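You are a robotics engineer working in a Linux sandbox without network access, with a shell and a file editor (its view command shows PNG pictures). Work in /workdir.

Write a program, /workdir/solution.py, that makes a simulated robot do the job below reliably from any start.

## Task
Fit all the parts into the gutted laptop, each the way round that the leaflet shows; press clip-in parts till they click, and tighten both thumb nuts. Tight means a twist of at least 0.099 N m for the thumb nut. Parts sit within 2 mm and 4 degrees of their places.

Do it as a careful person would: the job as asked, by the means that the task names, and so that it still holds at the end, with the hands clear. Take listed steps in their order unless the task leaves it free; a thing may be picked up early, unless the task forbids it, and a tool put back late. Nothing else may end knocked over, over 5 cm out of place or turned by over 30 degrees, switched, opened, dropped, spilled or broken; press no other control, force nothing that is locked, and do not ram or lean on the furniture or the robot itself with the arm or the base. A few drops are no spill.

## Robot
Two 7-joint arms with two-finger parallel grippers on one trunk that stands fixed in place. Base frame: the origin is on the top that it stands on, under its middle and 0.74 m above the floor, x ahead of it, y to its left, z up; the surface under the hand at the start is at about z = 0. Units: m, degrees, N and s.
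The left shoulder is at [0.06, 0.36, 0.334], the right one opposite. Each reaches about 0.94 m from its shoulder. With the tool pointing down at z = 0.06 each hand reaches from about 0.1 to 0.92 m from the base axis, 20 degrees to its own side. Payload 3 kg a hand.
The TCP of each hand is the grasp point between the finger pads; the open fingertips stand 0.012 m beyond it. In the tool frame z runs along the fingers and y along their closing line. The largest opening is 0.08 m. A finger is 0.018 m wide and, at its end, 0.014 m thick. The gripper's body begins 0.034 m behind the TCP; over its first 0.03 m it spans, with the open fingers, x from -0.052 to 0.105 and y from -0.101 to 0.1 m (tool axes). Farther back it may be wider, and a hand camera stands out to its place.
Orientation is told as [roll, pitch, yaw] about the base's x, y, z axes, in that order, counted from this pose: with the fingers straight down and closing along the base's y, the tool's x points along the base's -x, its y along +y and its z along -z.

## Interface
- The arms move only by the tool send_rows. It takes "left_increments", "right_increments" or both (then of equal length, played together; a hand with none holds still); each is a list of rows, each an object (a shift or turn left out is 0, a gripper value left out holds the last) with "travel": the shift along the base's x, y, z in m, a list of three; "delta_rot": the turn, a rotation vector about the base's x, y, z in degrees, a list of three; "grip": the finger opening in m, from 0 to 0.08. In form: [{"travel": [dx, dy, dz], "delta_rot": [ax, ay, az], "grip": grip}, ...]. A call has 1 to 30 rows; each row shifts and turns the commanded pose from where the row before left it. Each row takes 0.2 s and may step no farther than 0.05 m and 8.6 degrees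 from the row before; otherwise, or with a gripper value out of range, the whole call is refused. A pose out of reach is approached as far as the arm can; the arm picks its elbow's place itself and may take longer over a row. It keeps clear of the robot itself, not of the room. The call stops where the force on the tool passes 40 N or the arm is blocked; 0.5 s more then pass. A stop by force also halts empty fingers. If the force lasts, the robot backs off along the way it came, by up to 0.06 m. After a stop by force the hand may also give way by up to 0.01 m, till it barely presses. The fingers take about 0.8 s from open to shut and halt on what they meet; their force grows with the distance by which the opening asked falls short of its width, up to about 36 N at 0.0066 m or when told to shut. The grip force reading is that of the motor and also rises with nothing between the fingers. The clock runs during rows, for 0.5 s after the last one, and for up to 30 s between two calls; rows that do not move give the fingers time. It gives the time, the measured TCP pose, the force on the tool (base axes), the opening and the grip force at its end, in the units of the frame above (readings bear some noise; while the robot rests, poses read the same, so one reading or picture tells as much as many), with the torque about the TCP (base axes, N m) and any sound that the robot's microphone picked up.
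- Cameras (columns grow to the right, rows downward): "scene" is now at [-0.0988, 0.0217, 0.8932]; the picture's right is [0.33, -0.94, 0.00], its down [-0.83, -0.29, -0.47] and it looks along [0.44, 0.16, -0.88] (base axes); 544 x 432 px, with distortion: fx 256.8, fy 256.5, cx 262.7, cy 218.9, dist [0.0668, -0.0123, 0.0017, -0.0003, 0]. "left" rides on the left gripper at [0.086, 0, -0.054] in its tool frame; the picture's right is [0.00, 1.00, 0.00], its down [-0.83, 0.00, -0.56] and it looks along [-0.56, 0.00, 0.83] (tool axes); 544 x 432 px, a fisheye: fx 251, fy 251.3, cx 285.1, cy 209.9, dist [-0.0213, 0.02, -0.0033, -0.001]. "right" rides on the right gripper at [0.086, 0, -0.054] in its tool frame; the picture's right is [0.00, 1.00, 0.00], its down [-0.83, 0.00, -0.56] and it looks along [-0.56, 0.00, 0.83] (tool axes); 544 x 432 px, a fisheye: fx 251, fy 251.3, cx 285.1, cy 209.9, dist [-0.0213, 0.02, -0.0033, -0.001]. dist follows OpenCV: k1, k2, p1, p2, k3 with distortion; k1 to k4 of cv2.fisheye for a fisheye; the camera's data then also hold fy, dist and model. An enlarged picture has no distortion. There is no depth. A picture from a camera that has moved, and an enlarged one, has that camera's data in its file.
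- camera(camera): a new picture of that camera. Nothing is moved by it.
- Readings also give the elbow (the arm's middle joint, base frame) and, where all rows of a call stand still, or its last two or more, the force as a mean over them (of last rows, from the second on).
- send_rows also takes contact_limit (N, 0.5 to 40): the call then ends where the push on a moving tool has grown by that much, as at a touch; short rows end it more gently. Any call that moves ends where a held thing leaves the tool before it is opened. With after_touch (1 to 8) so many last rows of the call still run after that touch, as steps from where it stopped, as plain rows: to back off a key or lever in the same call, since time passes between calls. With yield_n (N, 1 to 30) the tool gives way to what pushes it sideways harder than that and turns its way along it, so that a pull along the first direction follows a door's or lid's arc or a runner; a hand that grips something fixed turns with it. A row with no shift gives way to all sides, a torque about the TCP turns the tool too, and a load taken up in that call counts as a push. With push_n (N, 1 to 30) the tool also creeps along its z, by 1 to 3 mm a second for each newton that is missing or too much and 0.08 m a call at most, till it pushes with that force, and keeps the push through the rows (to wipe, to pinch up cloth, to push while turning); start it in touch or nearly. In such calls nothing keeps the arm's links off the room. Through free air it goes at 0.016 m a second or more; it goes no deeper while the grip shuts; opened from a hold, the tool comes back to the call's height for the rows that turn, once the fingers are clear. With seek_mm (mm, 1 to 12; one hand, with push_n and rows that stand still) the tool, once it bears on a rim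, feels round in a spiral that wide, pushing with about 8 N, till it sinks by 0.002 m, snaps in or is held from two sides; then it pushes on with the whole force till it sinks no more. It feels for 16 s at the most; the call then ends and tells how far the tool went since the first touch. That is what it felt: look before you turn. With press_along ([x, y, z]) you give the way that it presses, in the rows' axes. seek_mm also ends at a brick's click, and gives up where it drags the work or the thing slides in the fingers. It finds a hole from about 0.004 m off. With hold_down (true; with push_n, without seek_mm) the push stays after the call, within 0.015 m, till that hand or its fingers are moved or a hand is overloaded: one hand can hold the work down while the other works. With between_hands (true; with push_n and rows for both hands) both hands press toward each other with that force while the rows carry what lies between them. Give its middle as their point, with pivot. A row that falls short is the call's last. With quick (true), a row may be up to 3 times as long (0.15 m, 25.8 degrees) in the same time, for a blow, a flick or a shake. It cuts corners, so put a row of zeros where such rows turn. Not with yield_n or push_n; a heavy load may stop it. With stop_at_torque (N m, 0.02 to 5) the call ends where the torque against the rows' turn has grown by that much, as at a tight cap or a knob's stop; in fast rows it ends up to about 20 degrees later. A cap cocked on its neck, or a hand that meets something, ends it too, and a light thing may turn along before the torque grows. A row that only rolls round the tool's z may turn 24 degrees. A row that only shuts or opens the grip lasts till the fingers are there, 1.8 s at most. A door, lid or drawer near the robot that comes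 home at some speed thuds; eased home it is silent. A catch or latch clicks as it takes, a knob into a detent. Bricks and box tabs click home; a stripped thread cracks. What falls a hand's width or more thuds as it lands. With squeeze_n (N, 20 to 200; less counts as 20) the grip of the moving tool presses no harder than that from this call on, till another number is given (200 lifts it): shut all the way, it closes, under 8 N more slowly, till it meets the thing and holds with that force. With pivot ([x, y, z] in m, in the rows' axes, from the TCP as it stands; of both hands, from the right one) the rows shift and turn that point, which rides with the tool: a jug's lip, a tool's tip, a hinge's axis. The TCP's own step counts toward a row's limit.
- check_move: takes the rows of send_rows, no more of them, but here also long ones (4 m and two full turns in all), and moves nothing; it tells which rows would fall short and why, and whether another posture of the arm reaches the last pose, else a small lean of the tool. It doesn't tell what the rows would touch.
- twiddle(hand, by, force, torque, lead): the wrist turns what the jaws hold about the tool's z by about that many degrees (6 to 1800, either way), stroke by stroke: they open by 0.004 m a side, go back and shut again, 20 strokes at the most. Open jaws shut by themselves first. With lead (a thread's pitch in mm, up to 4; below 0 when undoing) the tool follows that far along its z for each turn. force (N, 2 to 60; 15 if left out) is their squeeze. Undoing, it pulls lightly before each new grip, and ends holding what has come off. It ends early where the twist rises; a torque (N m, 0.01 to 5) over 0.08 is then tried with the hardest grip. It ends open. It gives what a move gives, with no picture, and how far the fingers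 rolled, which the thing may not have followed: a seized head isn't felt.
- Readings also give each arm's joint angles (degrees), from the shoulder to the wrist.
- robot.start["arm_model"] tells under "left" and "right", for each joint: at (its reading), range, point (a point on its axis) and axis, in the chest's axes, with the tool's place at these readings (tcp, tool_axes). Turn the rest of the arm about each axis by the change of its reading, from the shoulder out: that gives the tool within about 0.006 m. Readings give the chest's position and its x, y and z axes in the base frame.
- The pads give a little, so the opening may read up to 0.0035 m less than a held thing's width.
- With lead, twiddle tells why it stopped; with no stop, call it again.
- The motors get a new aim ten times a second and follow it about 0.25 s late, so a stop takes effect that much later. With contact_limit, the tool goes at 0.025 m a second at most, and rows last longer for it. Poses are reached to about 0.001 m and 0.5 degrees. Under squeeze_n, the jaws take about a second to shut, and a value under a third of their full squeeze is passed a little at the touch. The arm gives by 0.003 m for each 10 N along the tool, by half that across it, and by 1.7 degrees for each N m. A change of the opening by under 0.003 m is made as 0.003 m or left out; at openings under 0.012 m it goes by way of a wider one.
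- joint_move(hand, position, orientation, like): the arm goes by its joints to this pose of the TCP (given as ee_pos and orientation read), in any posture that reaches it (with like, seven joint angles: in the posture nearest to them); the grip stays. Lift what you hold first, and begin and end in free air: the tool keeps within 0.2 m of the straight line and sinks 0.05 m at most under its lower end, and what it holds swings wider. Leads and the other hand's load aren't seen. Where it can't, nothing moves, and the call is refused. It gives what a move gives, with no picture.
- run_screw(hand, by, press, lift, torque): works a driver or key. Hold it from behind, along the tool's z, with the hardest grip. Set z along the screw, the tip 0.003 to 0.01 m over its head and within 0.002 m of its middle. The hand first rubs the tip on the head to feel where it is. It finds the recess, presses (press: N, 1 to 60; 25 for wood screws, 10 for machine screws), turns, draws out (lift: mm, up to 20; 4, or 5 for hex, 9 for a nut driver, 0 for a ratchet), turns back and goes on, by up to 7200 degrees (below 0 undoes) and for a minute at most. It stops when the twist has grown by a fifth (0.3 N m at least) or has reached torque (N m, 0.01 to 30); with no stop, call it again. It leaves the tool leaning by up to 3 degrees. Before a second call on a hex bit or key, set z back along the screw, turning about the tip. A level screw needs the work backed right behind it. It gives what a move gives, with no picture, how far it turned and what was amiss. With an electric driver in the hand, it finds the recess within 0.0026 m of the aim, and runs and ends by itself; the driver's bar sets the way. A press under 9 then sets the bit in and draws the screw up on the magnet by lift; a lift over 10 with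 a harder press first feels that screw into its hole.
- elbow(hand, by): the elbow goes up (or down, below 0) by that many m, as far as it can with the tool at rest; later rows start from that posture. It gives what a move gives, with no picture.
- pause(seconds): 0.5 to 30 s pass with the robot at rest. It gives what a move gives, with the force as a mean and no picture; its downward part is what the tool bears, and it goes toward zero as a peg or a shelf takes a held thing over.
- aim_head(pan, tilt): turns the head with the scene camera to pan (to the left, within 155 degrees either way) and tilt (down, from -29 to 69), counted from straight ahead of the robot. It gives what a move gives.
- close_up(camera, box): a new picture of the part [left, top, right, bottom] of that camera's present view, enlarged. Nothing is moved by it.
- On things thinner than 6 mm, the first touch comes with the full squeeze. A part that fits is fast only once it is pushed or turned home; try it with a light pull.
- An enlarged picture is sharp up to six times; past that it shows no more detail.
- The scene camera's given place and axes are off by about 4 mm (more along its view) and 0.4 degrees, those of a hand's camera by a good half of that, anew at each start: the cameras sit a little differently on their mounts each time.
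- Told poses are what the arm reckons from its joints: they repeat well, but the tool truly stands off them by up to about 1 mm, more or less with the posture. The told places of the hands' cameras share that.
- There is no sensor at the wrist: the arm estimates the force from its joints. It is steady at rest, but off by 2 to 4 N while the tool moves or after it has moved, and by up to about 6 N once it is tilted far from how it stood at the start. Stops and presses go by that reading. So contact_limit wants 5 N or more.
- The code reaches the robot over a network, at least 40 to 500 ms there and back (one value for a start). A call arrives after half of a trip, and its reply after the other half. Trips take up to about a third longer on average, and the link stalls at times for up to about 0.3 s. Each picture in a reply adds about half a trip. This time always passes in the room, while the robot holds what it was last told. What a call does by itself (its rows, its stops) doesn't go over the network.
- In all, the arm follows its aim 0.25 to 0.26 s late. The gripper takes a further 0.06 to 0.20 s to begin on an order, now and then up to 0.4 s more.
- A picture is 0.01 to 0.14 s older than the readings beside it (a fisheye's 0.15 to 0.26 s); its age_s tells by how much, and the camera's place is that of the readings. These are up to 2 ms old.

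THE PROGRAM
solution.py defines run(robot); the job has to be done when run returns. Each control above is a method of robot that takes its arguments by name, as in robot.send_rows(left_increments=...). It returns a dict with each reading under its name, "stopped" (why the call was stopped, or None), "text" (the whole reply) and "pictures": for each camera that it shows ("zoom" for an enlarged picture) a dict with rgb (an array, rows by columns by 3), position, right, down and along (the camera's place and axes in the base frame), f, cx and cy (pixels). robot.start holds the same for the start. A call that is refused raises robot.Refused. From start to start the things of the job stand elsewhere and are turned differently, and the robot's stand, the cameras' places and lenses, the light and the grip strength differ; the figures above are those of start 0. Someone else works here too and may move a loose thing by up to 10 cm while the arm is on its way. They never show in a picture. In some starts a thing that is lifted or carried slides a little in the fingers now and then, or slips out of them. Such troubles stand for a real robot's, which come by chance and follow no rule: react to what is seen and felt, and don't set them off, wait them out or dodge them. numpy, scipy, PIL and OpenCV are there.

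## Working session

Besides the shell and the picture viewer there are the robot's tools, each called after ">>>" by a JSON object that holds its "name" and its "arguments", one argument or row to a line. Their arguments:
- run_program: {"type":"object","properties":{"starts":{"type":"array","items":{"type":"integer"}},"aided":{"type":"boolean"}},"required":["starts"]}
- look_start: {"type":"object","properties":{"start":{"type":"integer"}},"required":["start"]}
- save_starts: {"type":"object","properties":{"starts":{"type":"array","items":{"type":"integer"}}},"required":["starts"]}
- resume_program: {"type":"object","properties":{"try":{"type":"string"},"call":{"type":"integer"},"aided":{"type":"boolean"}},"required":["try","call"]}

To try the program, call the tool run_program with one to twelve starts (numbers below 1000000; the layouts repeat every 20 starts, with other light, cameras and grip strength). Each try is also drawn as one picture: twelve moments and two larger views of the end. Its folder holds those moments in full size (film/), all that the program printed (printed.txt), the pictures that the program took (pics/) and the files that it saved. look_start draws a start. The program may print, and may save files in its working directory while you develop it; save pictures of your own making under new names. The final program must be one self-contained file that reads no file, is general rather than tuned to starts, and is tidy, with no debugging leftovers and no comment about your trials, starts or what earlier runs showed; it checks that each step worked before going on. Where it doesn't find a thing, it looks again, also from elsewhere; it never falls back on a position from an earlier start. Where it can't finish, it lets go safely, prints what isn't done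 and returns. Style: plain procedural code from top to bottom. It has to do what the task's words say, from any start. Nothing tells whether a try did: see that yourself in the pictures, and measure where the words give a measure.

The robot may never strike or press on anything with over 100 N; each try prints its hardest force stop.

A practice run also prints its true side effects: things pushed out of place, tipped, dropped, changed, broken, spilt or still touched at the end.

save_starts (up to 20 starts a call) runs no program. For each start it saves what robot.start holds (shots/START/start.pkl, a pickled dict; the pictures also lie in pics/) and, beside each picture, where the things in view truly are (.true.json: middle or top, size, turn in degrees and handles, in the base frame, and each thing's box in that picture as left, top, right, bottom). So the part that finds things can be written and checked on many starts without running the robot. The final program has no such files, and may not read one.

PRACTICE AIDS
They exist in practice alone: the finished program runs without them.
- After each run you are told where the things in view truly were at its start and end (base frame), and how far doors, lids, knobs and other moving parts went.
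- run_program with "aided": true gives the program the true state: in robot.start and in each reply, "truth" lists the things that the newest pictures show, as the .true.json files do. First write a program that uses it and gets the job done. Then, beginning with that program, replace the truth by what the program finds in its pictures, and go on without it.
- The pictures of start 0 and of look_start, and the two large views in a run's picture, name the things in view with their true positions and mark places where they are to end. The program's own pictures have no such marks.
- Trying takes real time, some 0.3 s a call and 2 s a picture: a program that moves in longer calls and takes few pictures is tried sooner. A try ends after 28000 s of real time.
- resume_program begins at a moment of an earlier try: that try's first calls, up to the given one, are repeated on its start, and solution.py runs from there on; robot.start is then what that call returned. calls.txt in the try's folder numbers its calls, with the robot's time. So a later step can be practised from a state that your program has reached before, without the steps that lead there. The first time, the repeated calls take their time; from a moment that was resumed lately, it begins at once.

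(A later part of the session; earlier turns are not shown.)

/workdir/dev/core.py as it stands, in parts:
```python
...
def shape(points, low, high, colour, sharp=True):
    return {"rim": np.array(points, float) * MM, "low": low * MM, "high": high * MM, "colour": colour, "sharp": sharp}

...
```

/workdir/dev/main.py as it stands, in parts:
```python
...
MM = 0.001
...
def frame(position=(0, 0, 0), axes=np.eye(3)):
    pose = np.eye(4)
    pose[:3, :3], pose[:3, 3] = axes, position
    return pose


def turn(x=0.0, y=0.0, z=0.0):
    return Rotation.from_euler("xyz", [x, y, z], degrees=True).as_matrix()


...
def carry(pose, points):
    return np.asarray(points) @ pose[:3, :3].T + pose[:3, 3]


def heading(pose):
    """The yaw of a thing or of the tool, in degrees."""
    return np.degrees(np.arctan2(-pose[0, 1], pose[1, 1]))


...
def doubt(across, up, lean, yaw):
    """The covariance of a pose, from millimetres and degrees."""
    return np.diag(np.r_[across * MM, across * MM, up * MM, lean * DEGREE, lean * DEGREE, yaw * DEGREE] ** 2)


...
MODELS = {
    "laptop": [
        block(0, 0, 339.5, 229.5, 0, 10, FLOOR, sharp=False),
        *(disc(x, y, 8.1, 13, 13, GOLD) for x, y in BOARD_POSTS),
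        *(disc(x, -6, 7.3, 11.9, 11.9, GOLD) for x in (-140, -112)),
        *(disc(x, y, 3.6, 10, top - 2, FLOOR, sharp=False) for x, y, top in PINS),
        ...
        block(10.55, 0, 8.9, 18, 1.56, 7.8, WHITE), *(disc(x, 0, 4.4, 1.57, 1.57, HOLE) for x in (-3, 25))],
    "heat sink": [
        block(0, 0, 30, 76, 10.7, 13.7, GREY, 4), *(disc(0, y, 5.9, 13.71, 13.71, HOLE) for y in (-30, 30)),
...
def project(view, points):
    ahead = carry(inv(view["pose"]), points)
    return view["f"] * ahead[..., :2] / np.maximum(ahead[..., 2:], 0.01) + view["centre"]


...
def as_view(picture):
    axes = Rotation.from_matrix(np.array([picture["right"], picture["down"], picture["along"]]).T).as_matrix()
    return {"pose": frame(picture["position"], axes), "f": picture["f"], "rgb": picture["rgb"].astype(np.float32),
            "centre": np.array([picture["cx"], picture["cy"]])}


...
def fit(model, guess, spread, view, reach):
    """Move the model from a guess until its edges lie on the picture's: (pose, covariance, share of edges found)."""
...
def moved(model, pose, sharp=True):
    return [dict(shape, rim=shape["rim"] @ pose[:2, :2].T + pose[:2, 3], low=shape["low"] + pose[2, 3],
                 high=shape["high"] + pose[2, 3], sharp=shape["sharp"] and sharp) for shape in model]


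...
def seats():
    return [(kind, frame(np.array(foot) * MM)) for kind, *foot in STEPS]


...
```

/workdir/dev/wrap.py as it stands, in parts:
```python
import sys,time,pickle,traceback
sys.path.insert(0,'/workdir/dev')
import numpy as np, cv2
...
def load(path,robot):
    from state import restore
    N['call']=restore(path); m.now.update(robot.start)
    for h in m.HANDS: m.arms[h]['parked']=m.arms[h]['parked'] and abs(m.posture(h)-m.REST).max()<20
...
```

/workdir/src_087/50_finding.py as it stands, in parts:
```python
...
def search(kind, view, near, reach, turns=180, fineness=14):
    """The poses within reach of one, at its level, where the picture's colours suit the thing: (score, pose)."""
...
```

```bash
cd /workdir && cat > dev/t_hs.py <<'EOF'
import sys,glob,os,json,numpy as np,cv2
sys.path.insert(0,'/workdir/dev')
import main as m
from main import *
run=sys.argv[1]; lo,hi=int(sys.argv[2]),int(sys.argv[3]); lx,ly,la=map(float,sys.argv[4:7])
S=m.seats(); 
fs=sorted(glob.glob('/workdir/runs/%s/pics/*_zoom.png'%run),key=lambda f:int(os.path.basename(f).split('_')[0]))
hs=[s for k,s in S if k=='heat sink'][0]
base=list(MODELS['laptop'])
for k,s in S:
    if k in('heat sink',): break
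    base+=moved(MODELS[k],s)
for f in fs:
    n=int(os.path.basename(f).split('_')[0])
    if not lo<=n<=hi: continue
    d=json.load(open(f[:-3]+'json')); d['rgb']=cv2.imread(f)[...,::-1]
    v=as_view(d); v.update(maps={},rgb=cv2.GaussianBlur(v['rgb'],(0,0),0.8),hidden=np.zeros(d['rgb'].shape[:2],np.uint8))
    L=frame((lx,ly,0),turn(z=la))
    px=project(v,carry(L@hs,np.array([[0,0,0.012],[-0.087,0.046,0.012]])))
    H,W=v['rgb'].shape[:2]
    ins=((px>0)&(px<(W,H))).all(1)
    if not ins.any(): continue
    try:
        mod=base+moved(MODELS['heat sink'],hs,False)
        p=fit(mod,L,doubt(4,3,0.4,1),v,9*MM)[0]; p,_,sh=fit(mod,p,doubt(1.2,1,0.3,0.3),v,2*MM)
        q,u,s2=fit(MODELS['heat sink'],p@hs,doubt(1.5,0.3,0.2,2),v,2*MM)
        r=inv(p@hs)@q; mid=carry(r,np.array([-0.0504,0.0082,0]))-(-0.0504,0.0082,0)
        print(n,ins,'laptop share %.2f'%sh,'sink share %.2f'%s2,'origin',np.round(r[:2,3]*1e3,2),'middle',np.round(mid[:2]*1e3,2),'turn %.2f'%heading(r))
    except Exception as e: print(n,'ERR',repr(e))
EOF
python dev/t_hs.py 087_start202 1118 1810 0.356 0.216 -89
```

```text
1159 ERR KeyError('hand')
1164 ERR KeyError('hand')
1169 ERR KeyError('hand')
1189 ERR KeyError('hand')
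1193 ERR KeyError('hand')
1217 ERR KeyError('hand')
1218 ERR KeyError('hand')
1222 ERR KeyError('hand')
1223 ERR KeyError('hand')
1227 ERR KeyError('hand')
1228 ERR KeyError('hand')
1241 ERR KeyError('hand')
1242 ERR KeyError('hand')
1268 ERR KeyError('hand')
1295 ERR KeyError('hand')
1302 ERR KeyError('hand')
1324 ERR KeyError('hand')
1454 ERR KeyError('hand')
1455 ERR KeyError('hand')
1461 ERR KeyError('hand')
1489 ERR KeyError('hand')
1658 ERR KeyError('hand')
1660 ERR KeyError('hand')
1675 ERR KeyError('hand')
1677 ERR KeyError('hand')
1700 ERR KeyError('hand')
```

```bash
cd /workdir && grep -n '"hand"\]' src/50_finding.py src/40_pictures.py; sed -n '/^def balance/,/^def /p' src/40_pictures.py; grep -n '"white"\|"tint"\|"gain"' src/*.py | head; sed -n '/^def fit(/,/^def /p' src/50_finding.py
```

```text
src/50_finding.py:37:        tint, light = tint_and_light(view["rgb"][::2, ::2] * arms[view["hand"]]["gain"])
src/50_finding.py:146:    slope = np.gradient(colours * arms[view["hand"]]["gain"] @ CHANNELS, axis=1)
src/40_pictures.py:97:    table = [view["rgb"][is_teal(view["rgb"])] for view in room["views"] if view["hand"] == hand]
def balance(hand):
    """Scale the camera's colours so that the table has its own."""
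    table = [view["rgb"][is_teal(view["rgb"])] for view in room["views"] if view["hand"] == hand]
    if not sum(len(pixels) for pixels in table):
        raise Trouble(f"the {hand} camera does not see the table")
    arms[hand]["gain"] = np.float32(TABLE / np.median(np.vstack(table), axis=0))


def survey(robot, turned=0):
src/40_pictures.py:100:    arms[hand]["gain"] = np.float32(TABLE / np.median(np.vstack(table), axis=0))
src/50_finding.py:37:        tint, light = tint_and_light(view["rgb"][::2, ::2] * arms[view["hand"]]["gain"])
src/50_finding.py:146:    slope = np.gradient(colours * arms[view["hand"]]["gain"] @ CHANNELS, axis=1)
src/60_locating.py:66:        view["expected"] = dict(view, rgb=view["backdrop"] / arms[view["hand"]]["gain"], maps={})
src/60_locating.py:122:    found, bright = [], [np.float32(view["rgb"] @ arms[view["hand"]]["gain"] > 3 * 135) for view in room["views"]]
def fit(model, guess, spread, view, reach):
    """Move the model from a guess until its edges lie on the picture's: (pose, covariance, share of edges found)."""
    edges, pose, firmness = edge_points(model), guess, inv(spread)
    for turn_number in range(9):
        if turn_number % 3 == 0:
            points, normal, jump, scale = visible_edges(model, edges, pose, view)
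            if len(points) < 15:
                return guess, spread, 0.0
        span = np.maximum(max(0.4 * MM, reach * 0.68 ** turn_number), 2 / scale)
        target, clear = find_edges(view, project(view, carry(pose, points)), normal, jump, span * scale)
        trust = clear * min(1, 25 / len(points)) / ((0.1 * MM) ** 2 + (0.4 / scale) ** 2)
        for _ in range(3):
            in_camera = inv(view["pose"]) @ pose
            ahead = carry(in_camera, points)
            miss = ((project(view, carry(pose, points)) - target) * normal).sum(1) / scale
            pull = np.c_[normal, -(normal * ahead[:, :2]).sum(1) / ahead[:, 2]] @ in_camera[:3, :3]
            slope = np.c_[pull, np.cross(points, pull)] * (view["f"] / ahead[:, 2] / scale)[:, None]
            weight = trust / (1 + (miss / (0.45 * span)) ** 2) ** 2
            total = slope.T @ (slope * weight[:, None]) + firmness
            excess = slope.T @ (weight * miss) + firmness @ difference(inv(guess) @ pose)
            pose = pose @ nudge(-np.linalg.solve(total, excess))
    contrast = np.minimum(norm(jump, axis=1), 60)
    return pose, inv(total), np.average(clear * (np.abs(miss) < np.maximum(0.25 * MM, 1 / scale)), weights=contrast)
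```

```bash
cd /workdir && sed -i "s/v.update(maps={},/v.update(hand='left',maps={},/; s/^S=m.seats(); /S=m.seats(); arms['left']={'gain':np.ones(3,np.float32)}/" dev/t_hs.py && python dev/t_hs.py 087_start202 1118 1810 0.356 0.216 -89
```

```text
1159 [ True False] laptop share 0.15 sink share 0.17 origin [-0.   -1.59] middle [-0.14 -2.5 ] turn 1.04
1164 [ True False] laptop share 0.12 sink share 0.14 origin [1.18 0.36] middle [ 0.97 -1.08] turn 1.63
1169 [ True False] laptop share 0.09 sink share 0.19 origin [ 1.56 -1.98] middle [ 1.45 -2.68] turn 0.80
1189 [ True  True] laptop share 0.13 sink share 0.05 origin [-0.35 -0.27] middle [-0.25  0.3 ] turn -0.65
1193 [ True False] laptop share 0.22 sink share 0.19 origin [ 0.44 -0.13] middle [0.51 0.3 ] turn -0.49
1217 [ True False] laptop share 0.08 sink share 0.12 origin [ 0.08 -0.29] middle [-0.1  -1.45] turn 1.32
1218 [ True  True] laptop share 0.20 sink share 0.12 origin [-0.29  0.39] middle [-0.28  0.48] turn -0.10
1222 [ True False] laptop share 0.21 sink share 0.11 origin [ 0.28 -0.18] middle [ 0.2  -0.71] turn 0.61
1223 [ True  True] laptop share 0.15 sink share 0.17 origin [ 0.09 -1.35] middle [ 0.05 -1.57] turn 0.25
1227 [ True False] laptop share 0.14 sink share 0.09 origin [-0.72  1.02] middle [-0.66  1.42] turn -0.45
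1228 [ True  True] laptop share 0.14 sink share 0.14 origin [ 0.4  -1.02] middle [ 0.43 -0.81] turn -0.24
1241 [ True  True] laptop share 0.16 sink share 0.11 origin [0.51 0.01] middle [ 0.37 -0.91] turn 1.05
1242 [ True False] laptop share 0.17 sink share 0.12 origin [0.25 1.19] middle [0.26 1.24] turn -0.06
1268 [ True False] laptop share 0.22 sink share 0.07 origin [ 0.08 -1.47] middle [ 0.14 -1.14] turn -0.38
1295 [ True False] laptop share 0.11 sink share 0.25 origin [1.03 0.02] middle [1.03 0.02] turn 0.00
1302 [ True False] laptop share 0.11 sink share 0.30 origin [1.44 0.8 ] middle [1.39 0.5 ] turn 0.34
1324 [ True False] laptop share 0.20 sink share 0.19 origin [-0.22 -0.96] middle [-0.41 -2.19] turn 1.40
1454 [ True  True] laptop share 0.14 sink share 0.11 origin [-0.97  0.12] middle [-0.86  0.75] turn -0.72
1455 [ True False] laptop share 0.12 sink share 0.23 origin [-0.45  0.78] middle [-0.54  0.2 ] turn 0.66
1461 [ True False] laptop share 0.10 sink share 0.11 origin [-1.36  0.55] middle [-1.29  0.95] turn -0.46
1489 [ True  True] laptop share 0.10 sink share 0.13 origin [1.21 1.01] middle [1.11 0.39] turn 0.71
1658 [ True  True] laptop share 0.16 sink share 0.15 origin [-0.06 -2.39] middle [-0.15 -2.95] turn 0.64
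1660 [ True  True] laptop share 0.15 sink share 0.10 origin [-0.32 -1.13] middle [-0.41 -1.71] turn 0.66
1675 [ True  True] laptop share 0.79 sink share 0.68 origin [-0.55  0.33] middle [-0.66 -0.42] turn 0.85
1677 [ True  True] laptop share 0.82 sink share 0.71 origin [ 0.18 -0.42] middle [ 0.06 -1.18] turn 0.87
1700 [ True  True] laptop share 0.36 sink share 0.18 origin [ 0.79 -0.62] middle [ 0.73 -1.  ] turn 0.43
```

```bash
cd /workdir && python dev/t_hs.py 087_start202 1118 1670 0.315 0.211 -88 | awk '$0 ~ /laptop share 0\.[5-9]/'
```

```text
1159 [ True False] laptop share 0.71 sink share 0.58 origin [ 0.14 -0.64] middle [ 0.04 -1.31] turn 0.76
1164 [ True False] laptop share 0.68 sink share 0.61 origin [ 0.18 -0.61] middle [ 0.07 -1.3 ] turn 0.77
1169 [ True False] laptop share 0.62 sink share 0.54 origin [ 0.15 -0.45] middle [ 0.08 -0.91] turn 0.53
1189 [ True  True] laptop share 0.82 sink share 0.72 origin [ 0.33 -0.39] middle [ 0.24 -0.94] turn 0.63
1190 [ True False] laptop share 0.77 sink share 0.54 origin [ 0.5  -0.74] middle [ 0.41 -1.31] turn 0.64
1193 [ True  True] laptop share 0.88 sink share 0.68 origin [ 0.43 -0.27] middle [ 0.32 -0.95] turn 0.77
1218 [ True  True] laptop share 0.53 sink share 0.34 origin [ 0.18 -0.05] middle [ 0.09 -0.64] turn 0.67
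1241 [ True  True] laptop share 0.78 sink share 0.72 origin [-0.03 -0.21] middle [-0.15 -1.  ] turn 0.90
1324 [ True False] laptop share 0.76 sink share 0.58 origin [ 0.51 -0.34] middle [ 0.42 -0.88] turn 0.61
1454 [ True  True] laptop share 0.57 sink share 0.11 origin [ 0.72 -0.56] middle [ 0.69 -0.73] turn 0.20
1455 [ True False] laptop share 0.59 sink share 0.21 origin [ 1.16 -0.83] middle [ 1.02 -1.8 ] turn 1.09
1461 [ True  True] laptop share 0.53 sink share 0.08 origin [ 0.51 -0.53] middle [ 0.56 -0.19] turn -0.40
1462 [ True False] laptop share 0.60 sink share 0.17 origin [ 0.7  -0.75] middle [ 0.68 -0.91] turn 0.18
1470 [ True False] laptop share 0.51 sink share 0.13 origin [ 0.4  -0.83] middle [ 0.38 -0.95] turn 0.13
1489 [ True  True] laptop share 0.70 sink share 0.61 origin [ 0.8  -0.62] middle [ 0.68 -1.4 ] turn 0.89
1598 [ True False] laptop share 0.64 sink share 0.52 origin [ 0.55 -0.79] middle [ 0.5 -1.1] turn 0.35
1599 [ True False] laptop share 0.66 sink share 0.53 origin [ 0.48 -0.8 ] middle [ 0.4  -1.27] turn 0.53
1636 [ True False] laptop share 0.72 sink share 0.58 origin [ 0.12 -0.93] middle [-0.02 -1.84] turn 1.03
1637 [ True False] laptop share 0.72 sink share 0.59 origin [ 0.15 -0.89] middle [ 0.02 -1.71] turn 0.93
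1658 [ True  True] laptop share 0.80 sink share 0.63 origin [-0.45  0.6 ] middle [-0.59 -0.32] turn 1.05
1660 [ True  True] laptop share 0.83 sink share 0.68 origin [ 0.01 -0.36] middle [-0.04 -0.72] turn 0.41
```

```bash
cd /workdir && for d in runs/085_start* runs/082_start*; do [ -f $d/log.txt ] && grep -n "STOP" $d/log.txt | grep -v "torque\|twid\|held thing" | cut -c1-330 | sed "s|^|${d#runs/} |"; done | head -40; sed -n '/^def whole/,$p' dev/wrap.py
```

```text
085_start182 2346:1608  1584 send r  ([44.2, 1.3, 0.0], [0.0, 0.0, 0.0]) t 2916.0 (426.6 234.0 28.2) [-0.6, 0.5, 1.8] F [1.2, -1.8, 0.9] gap 0.0 gf 0.0 STOP stopped in row 12 (right hand): the force on the tool passed its limit at 40 N (the readings are from after the stop); the commanded pose is now the measured one heard: pop / stops so fa
085_start185 2174:1509  1511 send r  ([5.2, 0.1, 0.0], [0.0, -0.0, 0.0]) t 2878.7 (432.2 346.9 26.6) [0.1, 0.8, 0.7] F [-2.1, -0.7, 1.7] gap 0.0 gf 0.1 STOP stopped in row 4 (right hand): the force on the tool passed its limit at 40 N (the readings are from after the stop); the commanded pose is now the measured one stops so far: 1, the hard
082_start162 2285:1591  1646 send r  ([0.0, 0.0, 13.0], [0, 0, 0]) t 2800.5 (247.2 125.1 33.0) [-0.1, -0.4, -28.8] F [-1.7, -1.6, 3.1] gap 0.0 gf 0.2 STOP stopped in row 3 (right hand): the force on the tool passed its limit at 40 N (the readings are from after the stop); the commanded pose is now the measured one stops so far: 1, the hardes
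082_start167 1878:1274  1365 send l  ([43.8, -0.2, 0.0], [-0.0, -0.0, 0.0]) t 2245.9 (444.3 432.0 25.8) [0.0, 0.7, -0.5] F [0.0, -0.1, -0.3] gap 0.0 gf 0.0 STOP stopped in row 11 (left hand): the force on the tool passed its limit at 40 N (the readings are from after the stop); the commanded pose is now the measured one stops so far: 1, the 
082_start167 1880:1276  1370 send l  ([4.0, -0.0, 0.0], [0.0, 0.0, 0.0]) t 2251.3 (472.2 431.3 26.0) [-0.1, 1.3, -0.7] F [-3.2, -1.0, -0.2] gap 0.0 gf 0.0 STOP stopped in row 3 (left hand): the force on the tool passed its limit at 40 N (the readings are from after the stop); the commanded pose is now the measured one stops so far: 2, the ha
082_start174 2092:1430  1397 send l  ([44.1, 0.8, 0.0], [-0.0, 0.0, 0.0]) t 2330.9 (431.7 344.6 24.9) [0.1, 0.6, 1.0] F [-2.2, 2.6, 1.4] gap 0.0 gf 0.5 STOP stopped in row 9 (left hand): the force on the tool passed its limit at 40 N (the readings are from after the stop); the commanded pose is now the measured one stops so far: 1, the harde
def whole(robot,b=19):
    robot=Proxy(robot); ok=m.get_ready(robot); save('ready')
    if ok: steps(robot,0,b)
    return robot
SAID=[]
def _print(*a):
    t=' '.join(map(str,a)); log('SAY',t); SAID.append((len(m.laptop['fitted']),t))
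m.print=_print
def report():
    import collections
    c=collections.Counter((n,t.replace('Trouble: ','').replace('the ','')[:60]) for n,t in SAID)
    print('; '.join('%d %s%s'%(n,t,' x%d'%k if k>1 else '') for (n,t),k in list(c.items())[:12]))
_whole=whole
def whole(robot,b=19):
    try: _whole(robot,b)
    finally: report()
trace('cramped_grip',lambda a,r:r and (r[0],ps(r[1]['tool']),[np.round(j).astype(int).tolist() for j in r[1]['way']]))
trace('rake_plan',lambda a,r:(r[0],ps(r[2]['tool']),ps(r[3]),np.round(r[4],3)))
trace('rake_out',lambda a,r:'')
def resume(robot,run,tag):
    robot=Proxy(robot); load('/workdir/runs/%s/ck_%s.pkl'%(run,tag),robot); return robot
trace('roll_over',lambda a,r:a[2])
```

```bash
cd /workdir && sed -n 482,489p src/70_handling.py; sed -n 106,148p src/70_handling.py; sed -n '/^STEPS/,/\]$/p' src/20_models.py; sed -n '/"laptop": \[/,/\],$/p' src/20_models.py; sed -n 2336,2350p runs/085_start182/log.txt | cut -c1-260; grep -c "pop" runs/08[25]_start*/log.txt | grep -v ":0"
```

```text
def hooks(way):
    """Ways to set the shut fingertips inside the laptop's wall that leads when it slides this way."""
    wall = np.abs(turn(z=way)[:2, 0]) @ MODELS["laptop"][0]["rim"].max(0)
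    for aside, flip in itertools.product((0.019, -0.019), (0, 180)):
        yield {"cost": 0, "spare": 0, "opening": 0,
               "tool": flat(0, 0, 0, way) @ tips_at(wall - 0.016, aside, 0.014, flip)}


def hindrance(kind, part, hold, view):
    """The cost of what is under the hand in a grip, as far as it is known or seen."""
    tool = part @ hold["tool"]
    points = undersides(tool, hold["opening"])
    blocked = (ground_at(points) + laptop["pose"][2, 3] - points[:, 2])[in_laptop(points)].max(initial=0)
    cost = blocked / MM + 10 * (blocked > hold["spare"] + MM)
    low = points[(points[:, 2] < 0.018) & ~within(kind, part, points, 3 * MM)]
    if view and len(low) and part[2, 3] < 5 * MM:
        bare = sample(likeness(view, TABLE), project(view, low * (1, 1, 0)) / 2, beyond=0.5)
        cost += step["wary"] * np.sum(1 - np.minimum(1, 2 * bare))
    return cost


def snags(seat, hold):
    """Whether a finger would pass under a tall neighbour of the seat, and so lift it on the way back."""
    under = undersides(raised(seat @ hold["tool"], hold["early"]), hold["width"])
    return (ground_at(carry(laptop["pose"], under)) > np.maximum(under[:, 2] + MM, 0.02)).any()


def seatings(kind, seat, pose):
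    """The grips with which each hand can set the part in its seat, with the laptop at this pose: (cost, hand, grip)."""
    found = []
    for cost, hand, hold in for_either_hand(grips(kind)):
        tool = pose @ seat @ hold["tool"]
        cost += effort(hand, tool, at_height(tool, CRUISE), hold["width"] + 4 * MM) + setback(hand, tool) / 2
        if np.isfinite(cost) and arms[hand]["true"] and not snags(seat, hold):
            found.append((cost, hand, hold))
    return sorted(found, key=lambda option: option[0])


def best_plan(kind, parts, options, view=None, limit=np.inf):
    """The cheapest of the options (cost, hand, grip) on any of the part's like poses: (cost, hand, part, grip)."""
    best = limit, None, None, None
    for (cost, hand, hold), part in itertools.product(options, parts):
        tool = part @ hold["tool"]
        if cost < best[0] - 0.3:
            cost += hindrance(kind, part, hold, view) + setback(hand, tool)
        if cost < best[0] - 0.3:
            cost += effort(hand, tool, backed(tool, CRUISE), hold["opening"])
        if cost < best[0] - 0.3 and has_way(hand, backed(tool, CRUISE), tool):
            best = cost, hand, part, hold
    return best

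STEPS = (("main board", 32, 34, 13),
         ("processor", -36, 50, 17.9), ("solid state stick", -24, -6, 17.9), ("wifi card", 121, 62, 17.9),
         ("ram module", 70, 60, 17.9), ("ram module", 70, 10, 17.9), ("coin cell", 121, 12, 17.9),
         ("cooling fan", -123, 54, 10), ("port board", -137, -6, 11.9),
         ("heat sink", -36, 50, 10), ("thumb nut", -36, 80, 23.5), ("thumb nut", -36, 20, 23.5),
         ("hinge cover", -57, 105, 10), ("hinge cover", 57, 105, 10), ("charging jack", 158, 72, 10),
         ("hard disk", 85, -70, 10), ("battery", -44, -70, 10), ("speaker", -148, -70, 10), ("speaker", 148, -70, 10))

# Grips that leave the fingers room in the laptop, the best first: where on the part (x, y), the closing line,
# the width there, the fingertips' height over the part's foot, and how far over its seat the part is let go.
GRIPS = {"main board": [(-19, 0, "y", 29.7, 7.6, 0)],
         "processor": [(0, 0, "x", 37.7, -1.2, 0)],
         "solid state stick": [(5, 0, "y", 22.1, -1.2, 0)],
         "wifi card": [(0, 0, "x", 22.15, -1.0, 1.2)],
         "ram module": [(x, 0, "y", 30.2, -1.2, 0) for x in (0, 20, -20)],
         "coin cell": [(0, 0, "y", 20.1, 0.3, 2.4)],
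         "cooling fan": [(0, 0, "y", 56.2, 4.5, 0), (0, 0, "x", 56.2, 5.5, 0)],
         "port board": [(10.5, 0, "y", 18, 2.5, 0)],
         "heat sink": [(-46, 23, "x", 10, 12, 0)],
         "thumb nut": [(0, 0, "x", 16.2, 4.2, 0)],
         "hinge cover": [(0, 6.5, "x", 43.8, 5.7, 3)],
         "charging jack": [(-2, 0, "y", 13.8, 4.5, 0)],
         "hard disk": [(0, 0, "y", 53.6, 3, 0)],
         "battery": [(x, 0, "y", 55.6, 3, 0) for x in (0, 22, -25, -50, 62)],
         "speaker": [(0, 0, "y", 50.2, 3, 0), (0, 0, "x", 24.1, 4.5, 4.5)]}
# The blocks by which a part can be fetched out of a corner: where (x, y), their size, and the fingertips' height.
HANDLES = {"main board": [(-19, 0, 21.7, 29.7, 4)],
           "processor": [(0, 0, 37.7, 37.7, -1.2)],
           "solid state stick": [(0, 0, 80.3, 22.1, -1.2)],
           "wifi card": [(0, 0, 22.15, 30.2, -1.2)],
           "ram module": [(0, 0, 67.9, 30.2, -1.2)],
           "coin cell": [(0, 0, 20.1, 20.1, 0.3)],
           "cooling fan": [(0, 0, 56.2, 56.2, 1.5)],
           "port board": [(10.5, 0, 8.9, 18, 2.5), (-23.5, 0, 16.5, 14.5, 2.5)],
           "heat sink": [(-46, 23, 10, 16, 10), (0, 0, 30, 76, 8)],
           "thumb nut": [(0, 0, 16.2, 16.2, 1.5)],
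           "hinge cover": [(0, 0, 43.8, 15.65, 1.5)],
           "charging jack": [(0, 0, 17.9, 13.8, 1.5)],
           "hard disk": [(0, 0, 78.1, 53.6, 1.5)],
           "battery": [(0, 0, 160, 55.6, 1.5)],
           "speaker": [(0, 0, 24.1, 50.2, 1.5)]}
# How high each part is where the fingers take it.
SIDES = {"main board": 10.6, "port board": 7.8, "heat sink": 15.5}
# The flat top on which a thing is pressed or drawn along: where (x, y), how high, and how far from there it extends.
TOPS = {"main board": (-19, 0, 10.6, 5, 8), "processor": (0, 0, 2.5, 5, 3),
        "solid state stick": (0, 0, 3.5, 10, 4), "wifi card": (0, 0, 3.5, 5, 5), "ram module": (0, 0, 3.27, 22, 5),
        "coin cell": (0, 0, 2.85, 5, 5), "cooling fan": (0, 0, 9.9, 18, 18), "port board": (10.5, 0, 7.8, 2, 5),
        "heat sink": (0, 0, 15.5, 8, 2), "thumb nut": (0, 0, 9, 3, 3), "hinge cover": (0, 0, 10.2, 14, 3),
        "charging jack": (0, 0, 11.3, 4, 3), "hard disk": (0, 0, 8.9, 22, 15), "battery": (0, 0, 8.4, 45, 15),
        "speaker": (0, 0, 9.5, 5, 15)}

# How a part may lie after a fall. It is set right by rolling it about the x axis.
UPSET = {"processor on its back": [block(0, 0, 37.7, 37.7, 0.9, 2.5, GREEN)],
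         "solid state stick on its back": [block(0, 0, 22.1, 80.3, 1.8, 3.45, DARK)],
         "wifi card on its back": [block(0, 0, 22.15, 30.2, 1.8, 3.5, RED, 1)],
         "ram module on its back": [block(0, 0, 30.2, 67.9, 1.6, 3.27, GREEN, 1)],
         "thumb nut on its side": [smooth(block(0, 0, 15, 9, 5, 12, GOLD))],
         "hinge cover on its side": [smooth(block(0, 0, 43.8, 10.2, 0, 15.65, GREY, 0.6))],
         "charging jack on its back": [smooth(block(0, 0, 17.9, 13.8, 0.3, 10.5, YELLOW, 1))],
         "charging jack on its side": [smooth(block(0, 0, 17.9, 10, 0, 14, YELLOW, 1))],
         "charging jack on its end": [smooth(block(0, 0, 13.8, 10, 0, 17.9, YELLOW, 1))],
         "speaker on its back": [block(0, 0, 24.1, 50.2, 0.5, 9.5, DARK, 3.5)]}
HOLLOW = [block(0, 0, 40.2, 12.2, 10.2, 10.2, DARK)]    # what shows of a hinge cover only when it is on its back
MODELS.update(UPSET)
HANDLES.update({kind: [(0, 0, *2 * shape["rim"].max(0) / MM, 1.5 if shape["high"] > 5 * MM else -1.2)]
    "laptop": [
        block(0, 0, 339.5, 229.5, 0, 10, FLOOR, sharp=False),
        *(disc(x, y, 8.1, 13, 13, GOLD) for x, y in BOARD_POSTS),
        *(disc(x, -6, 7.3, 11.9, 11.9, GOLD) for x in (-140, -112)),
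        *(disc(x, y, 3.6, 10, top - 2, FLOOR, sharp=False) for x, y, top in PINS),
        *(disc(x, y, 1.9, top, top, WHITE) for x, y, top in PINS),
        *(disc(x, y, 6, 10, 16.2, DARK, sharp=False) for x, y in BOSSES),
        *(disc(x, y, 3.2, 16.3, 16.3, GOLD) for x, y in BOSSES),
        *(block(x, 105, 40, 12, 10, 16.8, STEEL, sharp=False) for x in (-57, 57)),
        *(block(x, 105, 36.6, 8.5, 18, 18, WHITE) for x in (-57, 57)),
        *(block(*wall, 10, 17.6, FLOOR, sharp=False) for wall in WALLS),
        *(block(*wall, 17.7, 17.7, STEEL) for wall in WALLS)],
1599  1577 join r  1.0 t 2900.0 (413.8 234.2 69.7) [-0.1, 0.2, 1.6] F [1.0, -1.3, 1.5] gap 0.0 gf 34.8  
1600  1577 send r  ([0.0, 0.0, 0.0], [0, 0, 0]) t 2901.2 (413.8 234.2 69.9) [-0.1, 0.2, 1.8] F [1.0, -1.3, 1.5] gap 0.0 gf 34.9  
1601  1578 send r  ([0.5, -0.4, -29.7], [0.1, -0.2, -0.2]) t 2902.7 (414.6 233.2 40.7) [-0.1, -0.3, 1.2] F [2.1, -1.2, 1.6] gap 0.0 gf 34.9  
1602  1578 send r  ([-0.3, 0.5, -4.0], [-0.0, 0.0, 0.3]) t 2904.7 (413.7 233.6 36.2) [-0.2, -0.2, 1.8] F [3.1, -1.4, -0.2] gap 0.0 gf 35.1  
1603  1579 send r  ([0.4, 0.1, -4.0], [-0.0, -0.0, 0.0]) t 2906.8 (414.8 233.5 32.8) [-0.1, -0.2, 1.8] F [2.8, -2.5, 0.4] gap 0.0 gf 34.8  
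1604  1579 send r  ([-0.4, 0.2, -0.6], [0.0, -0.0, 0.0]) t 2908.0 (414.6 233.5 31.8) [-0.1, -0.3, 1.8] F [2.6, -2.1, 0.4] gap 0.0 gf 34.6  
1604  1579 <come_down 3.7s ('right', '(414.25 233.77 26.21 | -179.98 -0.00 -178.37)')
1605  1580 send r  ([-0.3, 0.2, -2.5], [0.0, 0.0, 0.0]) t 2909.7 (414.1 234.6 29.4) [-0.1, -0.3, 1.8] F [3.2, -2.2, -1.1] gap 0.0 gf 34.8  
1606  1580 send r  ([0.1, -0.7, -2.5], [0.0, 0.0, 0.0]) t 2911.3 (413.9 234.4 27.1) [-0.1, -0.3, 1.8] F [2.4, -1.7, 0.2] gap 0.0 gf 34.9  
1607  1581 send r  ([0.3, -0.5, -0.9], [0.0, 0.0, 0.0]) t 2912.8 (414.1 233.2 26.1) [-0.1, -0.3, 1.8] F [2.5, -1.8, 0.7] gap 0.0 gf 34.2  
1608  1584 send r  ([44.2, 1.3, 0.0], [0.0, 0.0, 0.0]) t 2916.0 (426.6 234.0 28.2) [-0.6, 0.5, 1.8] F [1.2, -1.8, 0.9] gap 0.0 gf 0.0 STOP stopped in row 12 (right hand): the force on the tool passed its limit at 40 N (the readings are from after the stop); th
1609  1589 send r  ([31.6, 0.9, 0.0], [0.0, 0.0, 0.0]) t 2920.2 (451.1 238.7 26.0) [-0.3, 0.9, 2.0] F [-14.0, -2.8, 2.0] gap 0.0 gf 0.1  stops so far: 1, the hardest at 40 N
1610  1591 send r  ([7.0, 0.2, 0.0], [0.0, 0.0, 0.0]) t 2922.0 (459.2 239.0 26.1) [-0.3, 0.8, 2.0] F [-13.5, -1.4, 2.7] gap 0.0 gf 0.0  stops so far: 1, the hardest at 40 N
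1611  1593 send r  ([-8.0, -0.2, 0.0], [0, 0, 0]) t 2923.7 (458.1 236.8 26.0) [-0.2, 0.3, 1.8] F [2.1, 0.0, 0.2] gap 0.0 gf 0.1  stops so far: 1, the hardest at 40 N
1612  1594 send r  ([0.2, 0.2, 44.0], [0.0, -0.0, 0.0]) t 2925.3 (458.1 237.3 70.3) [-0.2, 0.3, 1.8] F [1.9, -1.9, 0.7] gap 0.0 gf 0.0  stops so far: 1, the hardest at 40 N
runs/085_start182/log.txt:1
```

```bash
cd /workdir && for d in runs/085_start* runs/082_start* runs/081_start* runs/080_start*; do [ -f $d/log.txt ] && python - $d <<'EOF'
import sys,re
L=open(sys.argv[1]+'/log.txt').read().split('\n')
for i,l in enumerate(L):
    if '<slide_laptop' in l:
        j=i
        while j>0 and '<come_down' not in L[j] and i-j<60: j-=1
        if '<come_down' not in L[j]: continue
        bp=[x for x in L[j-25:j] if '<best_plan' in x][-1]
        rows=[x for x in L[j:i] if ' send ' in x and re.search(r'\(\[(-?[\d.]+), (-?[\d.]+), 0\.0\]',x) and max(abs(float(v)) for v in re.search(r'\(\[(-?[\d.]+), (-?[\d.]+), 0\.0\]',x).groups())>2.5]
        out=[]
        for x in rows:
            out.append(re.search(r'\(\[(-?[\d.]+, -?[\d.]+)',x)[1]+' F'+re.search(r'F (\[.*?\])',x)[1]+(' STOP '+re.search(r'row \d+',x)[0] if 'STOP' in x else '')+(' '+re.search(r'heard: \w+',x)[0] if 'heard' in x else ''))
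        print(sys.argv[1][5:],re.sub(r'.*s \(','(',bp)[:80],'|',' ; '.join(out)[:260])
EOF
done
```

```text
085_start168 (0.4, 'right', -89, '(-19.00 98.75 26.70 | 180.00 0.00 -90.00)', None, 0) | 44.1, 0.6 F[-13.6, 0.3, 1.1] ; 7.7, 0.1 F[-12.4, -0.3, 1.8] ; -8.0, -0.1 F[1.1, 0.8, 0.1]
085_start169 (0.1, 'left', -88, '(-19.00 98.75 26.70 | 180.00 0.00 -90.00)', None, 0) | 44.0, 1.6 F[-16.4, 1.0, 4.1] ; 5.4, 0.2 F[-12.0, 0.1, 3.1] ; -8.0, -0.3 F[0.1, 0.1, 0.6]
085_start176 (0.4, 'right', -91, '(-19.00 98.75 26.70 | 180.00 0.00 -90.00)', None, 0) | 44.0, -0.4 F[-12.9, -0.2, 0.7] ; 6.3, -0.1 F[-14.1, 0.5, -0.4] ; -8.0, 0.1 F[-3.3, 0.9, -1.9]
085_start176 (0.8, 'right', -92, '(0.00 0.00 21.10 | 180.00 0.00 60.00)', None, 0) | 
085_start182 (0.3, 'right', -88, '(-19.00 98.75 26.70 | 180.00 0.00 -90.00)', None, 0) | 44.2, 1.3 F[1.2, -1.8, 0.9] STOP row 12 heard: pop ; 31.6, 0.9 F[-14.0, -2.8, 2.0] ; 7.0, 0.2 F[-13.5, -1.4, 2.7] ; -8.0, -0.2 F[2.1, 0.0, 0.2]
085_start183 (0.3, 'right', -84, '(-19.00 98.75 26.70 | 180.00 0.00 -90.00)', None, 0) | 44.0, 5.0 F[-11.9, 1.9, 0.5] ; 12.2, 1.4 F[-10.9, 0.9, 0.7] ; 9.1, 1.0 F[-10.2, 0.9, -0.3] ; 6.8, 0.8 F[-8.9, 2.4, 0.0] ; 3.2, 0.4 F[-11.0, 0.7, 0.6] ; -7.9, -0.9 F[0.5, -0.1, -0.3]
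085_start185 (0.4, 'right', -89, '(-19.00 98.75 26.70 | 180.00 0.00 -90.00)', None, 0) | 43.7, 0.6 F[-11.7, 0.8, 1.0] ; 5.2, 0.1 F[-2.1, -0.7, 1.7] STOP row 4
085_start193 (0.4, 'right', -90, '(-19.00 98.75 26.70 | 180.00 0.00 -90.00)', None, 0) | 28.8, -0.1 F[-14.1, -0.4, 3.4] ; 7.6, -0.0 F[-8.9, -1.9, 2.3] ; -8.0, 0.0 F[2.8, -2.4, 1.5]
085_start194 (0.4, 'right', -89, '(19.00 98.75 26.70 | 180.00 0.00 -90.00)', None, 0) | 44.2, 0.9 F[-12.1, -3.4, 1.2] ; 6.7, 0.1 F[-12.7, -2.5, 0.1] ; -8.0, -0.2 F[1.1, -1.7, -1.5]
085_start198 (0.1, 'right', -90, '(153.75 19.00 26.70 | 180.00 0.00 -0.00)', None, 0) | 0.1, -28.1 F[1.1, 11.8, 1.4] ; 0.0, -4.8 F[0.5, 11.8, 0.3] ; -0.0, 8.0 F[-0.1, -0.9, -0.4]
085_start198 (0.7, 'right', -90, '(0.00 0.00 21.10 | 180.00 0.00 30.00)', None, 0) | 
082_start162 (0.3, 'right', -88, '(-19.00 98.75 26.70 | 180.00 0.00 -90.00)', None, 0) | 44.2, 1.4 F[-17.0, -2.0, 3.9] ; 7.0, 0.2 F[-15.0, -2.0, 2.8] ; -8.0, -0.3 F[-1.1, 1.0, 2.1]
082_start163 (0.3, 'right', -83, '(-19.00 98.75 26.70 | 180.00 0.00 -90.00)', None, 0) | 43.4, 5.7 F[-11.3, -1.6, 1.7] ; 4.5, 0.6 F[-14.3, -1.8, 1.7] ; -7.9, -1.0 F[0.1, 1.2, -0.1]
082_start165 (0.4, 'right', -89, '(-19.00 98.75 26.70 | 180.00 0.00 -90.00)', None, 0) | 44.7, 0.8 F[-11.3, -1.0, 1.2] ; 7.1, 0.1 F[-11.3, -1.3, 1.3] ; 7.1, 0.1 F[-12.6, -1.4, 4.2] ; 4.3, 0.1 F[-11.3, 1.3, 0.9] ; -8.0, -0.2 F[1.0, -0.6, 1.5]
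082_start167 (0.1, 'left', -90, '(-19.00 98.75 26.70 | 180.00 0.00 -90.00)', None, 0) | 43.8, -0.2 F[0.0, -0.1, -0.3] STOP row 11 ; 30.2, -0.1 F[-12.1, -1.3, 1.2] ; 4.0, -0.0 F[-3.2, -1.0, -0.2] STOP row 3
082_start173 (0.4, 'right', -90, '(-19.00 98.75 26.70 | 180.00 0.00 -90.00)', None, 0) | 27.9, 0.1 F[-13.9, -1.0, 2.7] ; 6.6, 0.0 F[-8.0, 0.2, 0.2] ; -8.0, -0.0 F[1.8, 2.8, -0.2]
082_start173 (2.2, 'right', -91, '(-2.70 -4.68 23.00 | 180.00 15.00 60.00)', None, 0) | 
082_start174 (0.4, 'left', -89, '(-19.00 98.75 26.70 | 180.00 0.00 -90.00)', None, 0) | 44.1, 0.8 F[-2.2, 2.6, 1.4] STOP row 9 ; 34.5, 0.6 F[-16.3, -1.3, 5.7] ; 6.6, 0.1 F[-18.6, 2.3, 7.5] ; -8.0, -0.1 F[-1.2, 1.7, 0.3]
082_start178 (0.1, 'right', -90, '(153.75 19.00 26.70 | 180.00 0.00 -0.00)', None, 0) | 0.0, -27.8 F[1.5, 10.8, 0.0] ; 0.0, -4.8 F[0.3, 10.6, 0.2] ; -0.0, 8.0 F[1.4, -0.7, -0.6]
082_start178 (0.7, 'right', -90, '(0.00 0.00 21.10 | 180.00 0.00 30.00)', None, 0) | 
```

```bash
cd /workdir && grep -n -A3 "^WALLS" src/20_models.py; grep -n "^PINS\|^BOSSES\|^BOARD_POSTS\|^SLIDE" src/*.py; sed -n '/"main board": \[$/,/\],$/p' src/20_models.py | head; sed -n 80,88p src/70_handling.py; sed -n '/^def ground_at/,/^def /p' src/60_locating.py; grep -n "0.019" src*/70_handling.py | head; grep -n -B1 -A6 "def hooks" dev/src_v1/* 2>/dev/null | head -20
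```

```text
49:WALLS = ((0, -113.7, 328, 2.5), (-168.7, -65, 2.5, 88), (-168.7, 60, 2.5, 98), (168.7, -24, 2.5, 170),
50-         (168.7, 97, 2.5, 24), (0, 113.7, 55, 2.5), (-125, 113.7, 78, 2.5), (125, 113.7, 78, 2.5))
51-CARD_SOCKETS = ((38, 26, 65.5), (38, -24, 65.5), (89, 28, 19.9))
52-CHIPS = ((-96.5, 23.5, 7.4), (-96.5, 11.5, 7.4), (-96.5, -0.5, 7.4), (-28.9, 34.9, 14.7), (-13.5, 36.4, 9.6),
src/20_models.py:45:BOARD_POSTS = ((-66, -14), (-66, 82), (130, -14), (130, 82), (32, 34))
src/20_models.py:46:PINS = [(-66, 82, 18.5), (130, -14, 18.5), (-140, -6, 16.8), (-112, -6, 16.8), (-146, 31, 16.5), (-100, 77, 16.5),
src/20_models.py:48:BOSSES = [(x, y) for x in (-162, 0, 162) for y in (-106, 106)]
src/20_models.py:128:SLIDE = 0.04                          # how far the laptop may be slid from where it stands
    "main board": [
        block(0, 0, 208.15, 108.15, 0, 1.6, BLUE, 2), block(-19, 0, 21.7, 29.7, 1.6, 10.6, STEEL, 0.7),
        disc(-98, 48, 4.5, 1.61, 1.61, HOLE), disc(98, -48, 4.5, 1.61, 1.61, HOLE),
        block(-68, 16, 34, 34, 1.6, 4.9, BEIGE),
        *(disc(-68, y, 9.3, 1.6, 7.55, GOLD) for y in (46, -14)),
        *(disc(-68, y, 5, 7.55, 14.5, STEEL, sharp=False) for y in (46, -14)),
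        *(disc(-68, y, 3, 17, 17, WHITE) for y in (46, -14)),
        *(block(x, y, wide, 23.6, 1.6, 4.9, DARK) for x, y, wide in CARD_SOCKETS),
        *(block(x, y - 10.7, wide, 2.2, 4.95, 4.95, GOLD) for x, y, wide in CARD_SOCKETS),
        block(-56, -40, 77.5, 15.9, 1.6, 4.9, DARK), block(-93.65, -40, 2.2, 15.9, 4.95, 4.95, GOLD),
def undersides(tool, opening):
    """Points under the open fingertips, and under the hand's body where that comes as low."""
    tips = [(x, side * (opening / 2 + y), TIP) for x in (-0.008, 0, 0.008) for y in (0, 0.004, 0.008, 0.013)
            for side in (1, -1)]
    body = carry(tool, HAND_BALLS[:9, :3])[:, None] + HAND_BALLS[:9, 3, None, None] * np.array(
        [(0, 0, -1), (0.7, 0, -0.7), (-0.7, 0, -0.7), (0, 0.7, -0.7), (0, -0.7, -0.7)])
    return np.vstack([carry(tool, tips), body.reshape(-1, 3)])


def ground_at(points):
    """The height of the table, or of the laptop and its fitted parts, under each point."""
    return sample(laptop["relief"], carry(inv(laptop["pose"]), points)[:, :2] / MM + 200, cv2.INTER_NEAREST)[:, 0]


def could_lie(kind, pose):
src/70_handling.py:485:    for aside, flip in itertools.product((0.019, -0.019), (0, 180)):
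src_050/70_handling.py:338:    for aside, flip in itertools.product((0.019, -0.019), (0, 180)):
src_055/70_handling.py:342:    for aside, flip in itertools.product((0.019, -0.019), (0, 180)):
src_061/70_handling.py:414:    for aside, flip in itertools.product((0.019, -0.019), (0, 180)):
src_064/70_handling.py:418:    for aside, flip in itertools.product((0.019, -0.019), (0, 180)):
src_066/70_handling.py:421:    for aside, flip in itertools.product((0.019, -0.019), (0, 180)):
src_070/70_handling.py:422:    for aside, flip in itertools.product((0.019, -0.019), (0, 180)):
src_078/70_handling.py:474:    for aside, flip in itertools.product((0.019, -0.019), (0, 180)):
src_082/70_handling.py:483:    for aside, flip in itertools.product((0.019, -0.019), (0, 180)):
src_083/70_handling.py:485:    for aside, flip in itertools.product((0.019, -0.019), (0, 180)):
```

```bash
cd /workdir && python dev/t_pics.py 2>&1 | head -3; cat dev/t_pics.py | head -20; ls runs/087_start202/pics/*.png | xargs -n1 basename | sort -n | awk -F_ '$1>1640 && $1<1710' | tr '\n' ' '
```

```text
Traceback (most recent call last):
  File "/workdir/dev/t_pics.py", line 2, in <module>
    run=sys.argv[1]; d='/workdir/runs/%s/pics/'%run
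import sys,glob,os,cv2,numpy as np
run=sys.argv[1]; d='/workdir/runs/%s/pics/'%run
ids=[int(x) for x in sys.argv[2:]]
fs=sorted(glob.glob(d+'*.png'),key=lambda f:int(os.path.basename(f).split('_')[0]))
if len(ids)==2 and ids[1]-ids[0]>1: fs=[f for f in fs if ids[0]<=int(os.path.basename(f).split('_')[0])<=ids[1]]
else: fs=[f for f in fs if int(os.path.basename(f).split('_')[0]) in ids]
n=len(fs); c=2 if n<=4 else 3 if n<=9 else 4 if n<=16 else 6; W=1500//c; H=int(W*0.8)
o=np.zeros((H*((n+c-1)//c),W*c,3),np.uint8)
for k,f in enumerate(fs):
    im=cv2.imread(f); s=min(W/im.shape[1],H/im.shape[0]); im=cv2.resize(im,None,fx=s,fy=s,interpolation=cv2.INTER_AREA)[:H,:W]
    cv2.putText(im,os.path.basename(f)[:-4],(4,16),0,0.55,(0,255,255),2)
    o[k//c*H:k//c*H+im.shape[0],k%c*W:k%c*W+im.shape[1]]=im
cv2.imwrite('/workdir/o.png',o); print(n)
1658_zoom.png 1660_zoom.png 1675_zoom.png 1677_zoom.png 1679_zoom.png 1682_zoom.png 1688_zoom.png 1700_zoom.png 1704_zoom.png 1705_zoom.png 
```

```bash
cd /workdir && cat runs/0[78]*_start*/log.txt 2>/dev/null | grep "<best_plan" | grep " 26.70 | " | sed 's/.*(\(-\?[0-9.]* -\?[0-9.]* 26.70\).*/\1/' | sort | uniq -c; grep -n "come_down(" src/*.py; sed -n '/^def grip(/,/^def /p' src/30_arms.py; sed -n 54,62p src/70_handling.py; sed -n 434,481p src/70_handling.py; sed -n '/^def steps/,/^def /p' dev/wrap.py
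```

```text
      5 -19.00 -98.75 26.70
     94 -19.00 98.75 26.70
     76 153.75 19.00 26.70
      2 19.00 -98.75 26.70
      7 19.00 98.75 26.70
src/70_handling.py:383:def come_down(robot, kind, pose, holds):
src/70_handling.py:399:    hand, tool = come_down(robot, kind, laptop["pose"] @ place, touches(kind, LEANS[:4]))
src/70_handling.py:421:    hand, tool = come_down(robot, kind, part, touches(kind, LEANS, (0, 25, -25)))
src/70_handling.py:512:        hand, tool = come_down(robot, "laptop", start, holds)
def grip(robot, hand, opening):
    send(robot, hand, [{"grip": float(np.clip(opening, 0, 0.08))}, {}])
    return now[hand + "_finger_gap"]


def swing(robot, hand, joints, pose=None, splits=3):
def touches(kind, leans, cants=(0,)):
    """Ways to set the shut fingertips on a thing's top, perhaps canted onto the back of one finger."""
    x, y, top, wide, deep = np.array(TOPS[kind]) * MM
    for yaw, lean, cant, dx, dy in itertools.product(range(0, 360, 30), leans, cants, (0, 1, -1), (0, 1, -1)):
        canted = frame((0, 0, TIP), turn(x=cant)) @ frame((0, -0.013 * np.sign(cant), -TIP))
        yield {"cost": abs(lean) / 8 + abs(cant) / 2 + 3 * abs(dx) + 3 * abs(dy), "spare": 0, "opening": 0,
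               "tool": tips_at(x + dx * wide, y + dy * deep, top, yaw, lean) @ canted}


def sweeps(kind, part, view):
    """Ways for the end of a speaker to push a part out over bare table: (cost, its pose, the shift)."""
    rim = carry(part, corners(MODELS[kind]))
    for way, side, far in itertools.product(range(0, 360, 5), (0, 180), (0.07, 0.11, 0.15)):
        ahead = turn(z=way)[:, 0]
        behind = ((rim - part[:3, 3]) @ ahead).min() - 0.018
        start = flat(*(part[:3, 3] + behind * ahead), way + side) @ frame((0, 0.013, 1.5 * MM))
        both = np.vstack([rim, carry(start, corners(MODELS["speaker"]))])
        swept = np.vstack([both + share * far * ahead for share in np.linspace(0, 1, 8)])
        if elbow_room(swept) > 2 * MM and not in_laptop(swept, 4 * MM).any():
            ground = swept[~within(kind, part, swept, 4 * MM)] * (1, 1, 0)
            bare = sample(likeness(view, TABLE), project(view, ground) / 2, beyond=0.5) > 0.2
            yield 50 * crowding(rim + far * ahead) - 10 * bare.mean(), start, far * ahead


def rake_plan(kind, part, view, speaker, sight):
    """The best sweep for which a hand can take the speaker by its other end: (hand, its pose, grip, start, shift)."""
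    ends, plans = [g for g in rough_grips("speaker") if g["tool"][1, 3] > 0.02 and g["opening"] < 0.04], []
    for (cost, start, shift), (more, hand, hold) in itertools.product(sweeps(kind, part, view), for_either_hand(ends)):
        low = np.array([point for point in undersides(start @ hold["tool"], 0.025) if point[2] < 0.035])
        near = sum(in_laptop(np.vstack([low, low + shift]), margin * MM).any() for margin in range(1, 7))
        if near < 6:
            plans.append((cost + more + near + setback(hand, start @ hold["tool"]), hand, hold, start, shift))
    for _, hand, hold, start, shift in sorted(plans, key=lambda plan: plan[0]):
        first, last = start @ hold["tool"], frame(shift) @ start @ hold["tool"]
        if hand_gap(first, 0.025) > 0 and has_way(hand, backed(first, CRUISE), first, last, backed(last, CRUISE)):
            pose = best_plan("speaker", variants("speaker", speaker), [(0, hand, hold)], sight)[2]
            if pose is not None:
                return hand, pose, hold, start, shift
    raise Trouble(f"the {kind} lies out of reach")


def rake_out(robot, kind, part, view):
    """Push a small part that no finger can reach toward the open table with a speaker, and put that back."""
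    hand, speaker, hold, start, shift = rake_plan(kind, part, view, *locate(robot, "speaker")[1:])
    pick(robot, hand, "speaker", speaker, hold)
    tool = start @ hold["tool"]
    step["failed"].append((hand, tool))
    go(robot, hand, [backed(tool, CRUISE)], tool, frame(shift) @ tool)
    glide(robot, hand, backed(tool, tool[2, 3] + 0.016), pace=0.01)
    if lower(robot, hand, tool) > 3 * MM:
        raise Trouble(f"the speaker does not get down beside the {kind}")
    seen[proper(kind)].insert(0, (1, frame(shift) @ part))
    glide(robot, hand, frame(shift) @ tool, pace=0.005)
    glide(robot, hand, frame(0.9 * shift) @ tool, pace=0.005)
    lay_down(robot, hand, arms[hand]["load"]["home"])


def steps(robot,a=None,b=19,go_on=True):
    a=len(m.laptop['fitted']) if a is None else a
    for n,(kind,seat) in list(enumerate(m.seats()))[a:b]:
        log('STEP',n,kind)
        ok=m.do_step(robot,kind,seat)
        if not ok:
            log('FAILED',n,kind); print('FAILED',n,kind)
            if not go_on or n==0: break
            try: m.recover(robot)
            except m.Trouble as e: print(e)
            m.laptop['fitted'].append(('none',np.eye(4)))
        save('done%d'%n)
    if b==19:
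        log('STEP 19 board')
        for kind,place in m.laptop['fitted'][::-1]:
            if kind in m.EASILY_LIFTED:
                ok=m.persist(robot,3,m.press_again,kind,place); log('AGAIN',kind,ok)
                if not ok or m.snapped(m.step['heard']): print('AGAIN',kind,ok,'snap' if m.snapped(m.step['heard']) else '')
    for h in m.HANDS: m.persist(robot,2,m.park,h)
def whole(robot,b=19):
```

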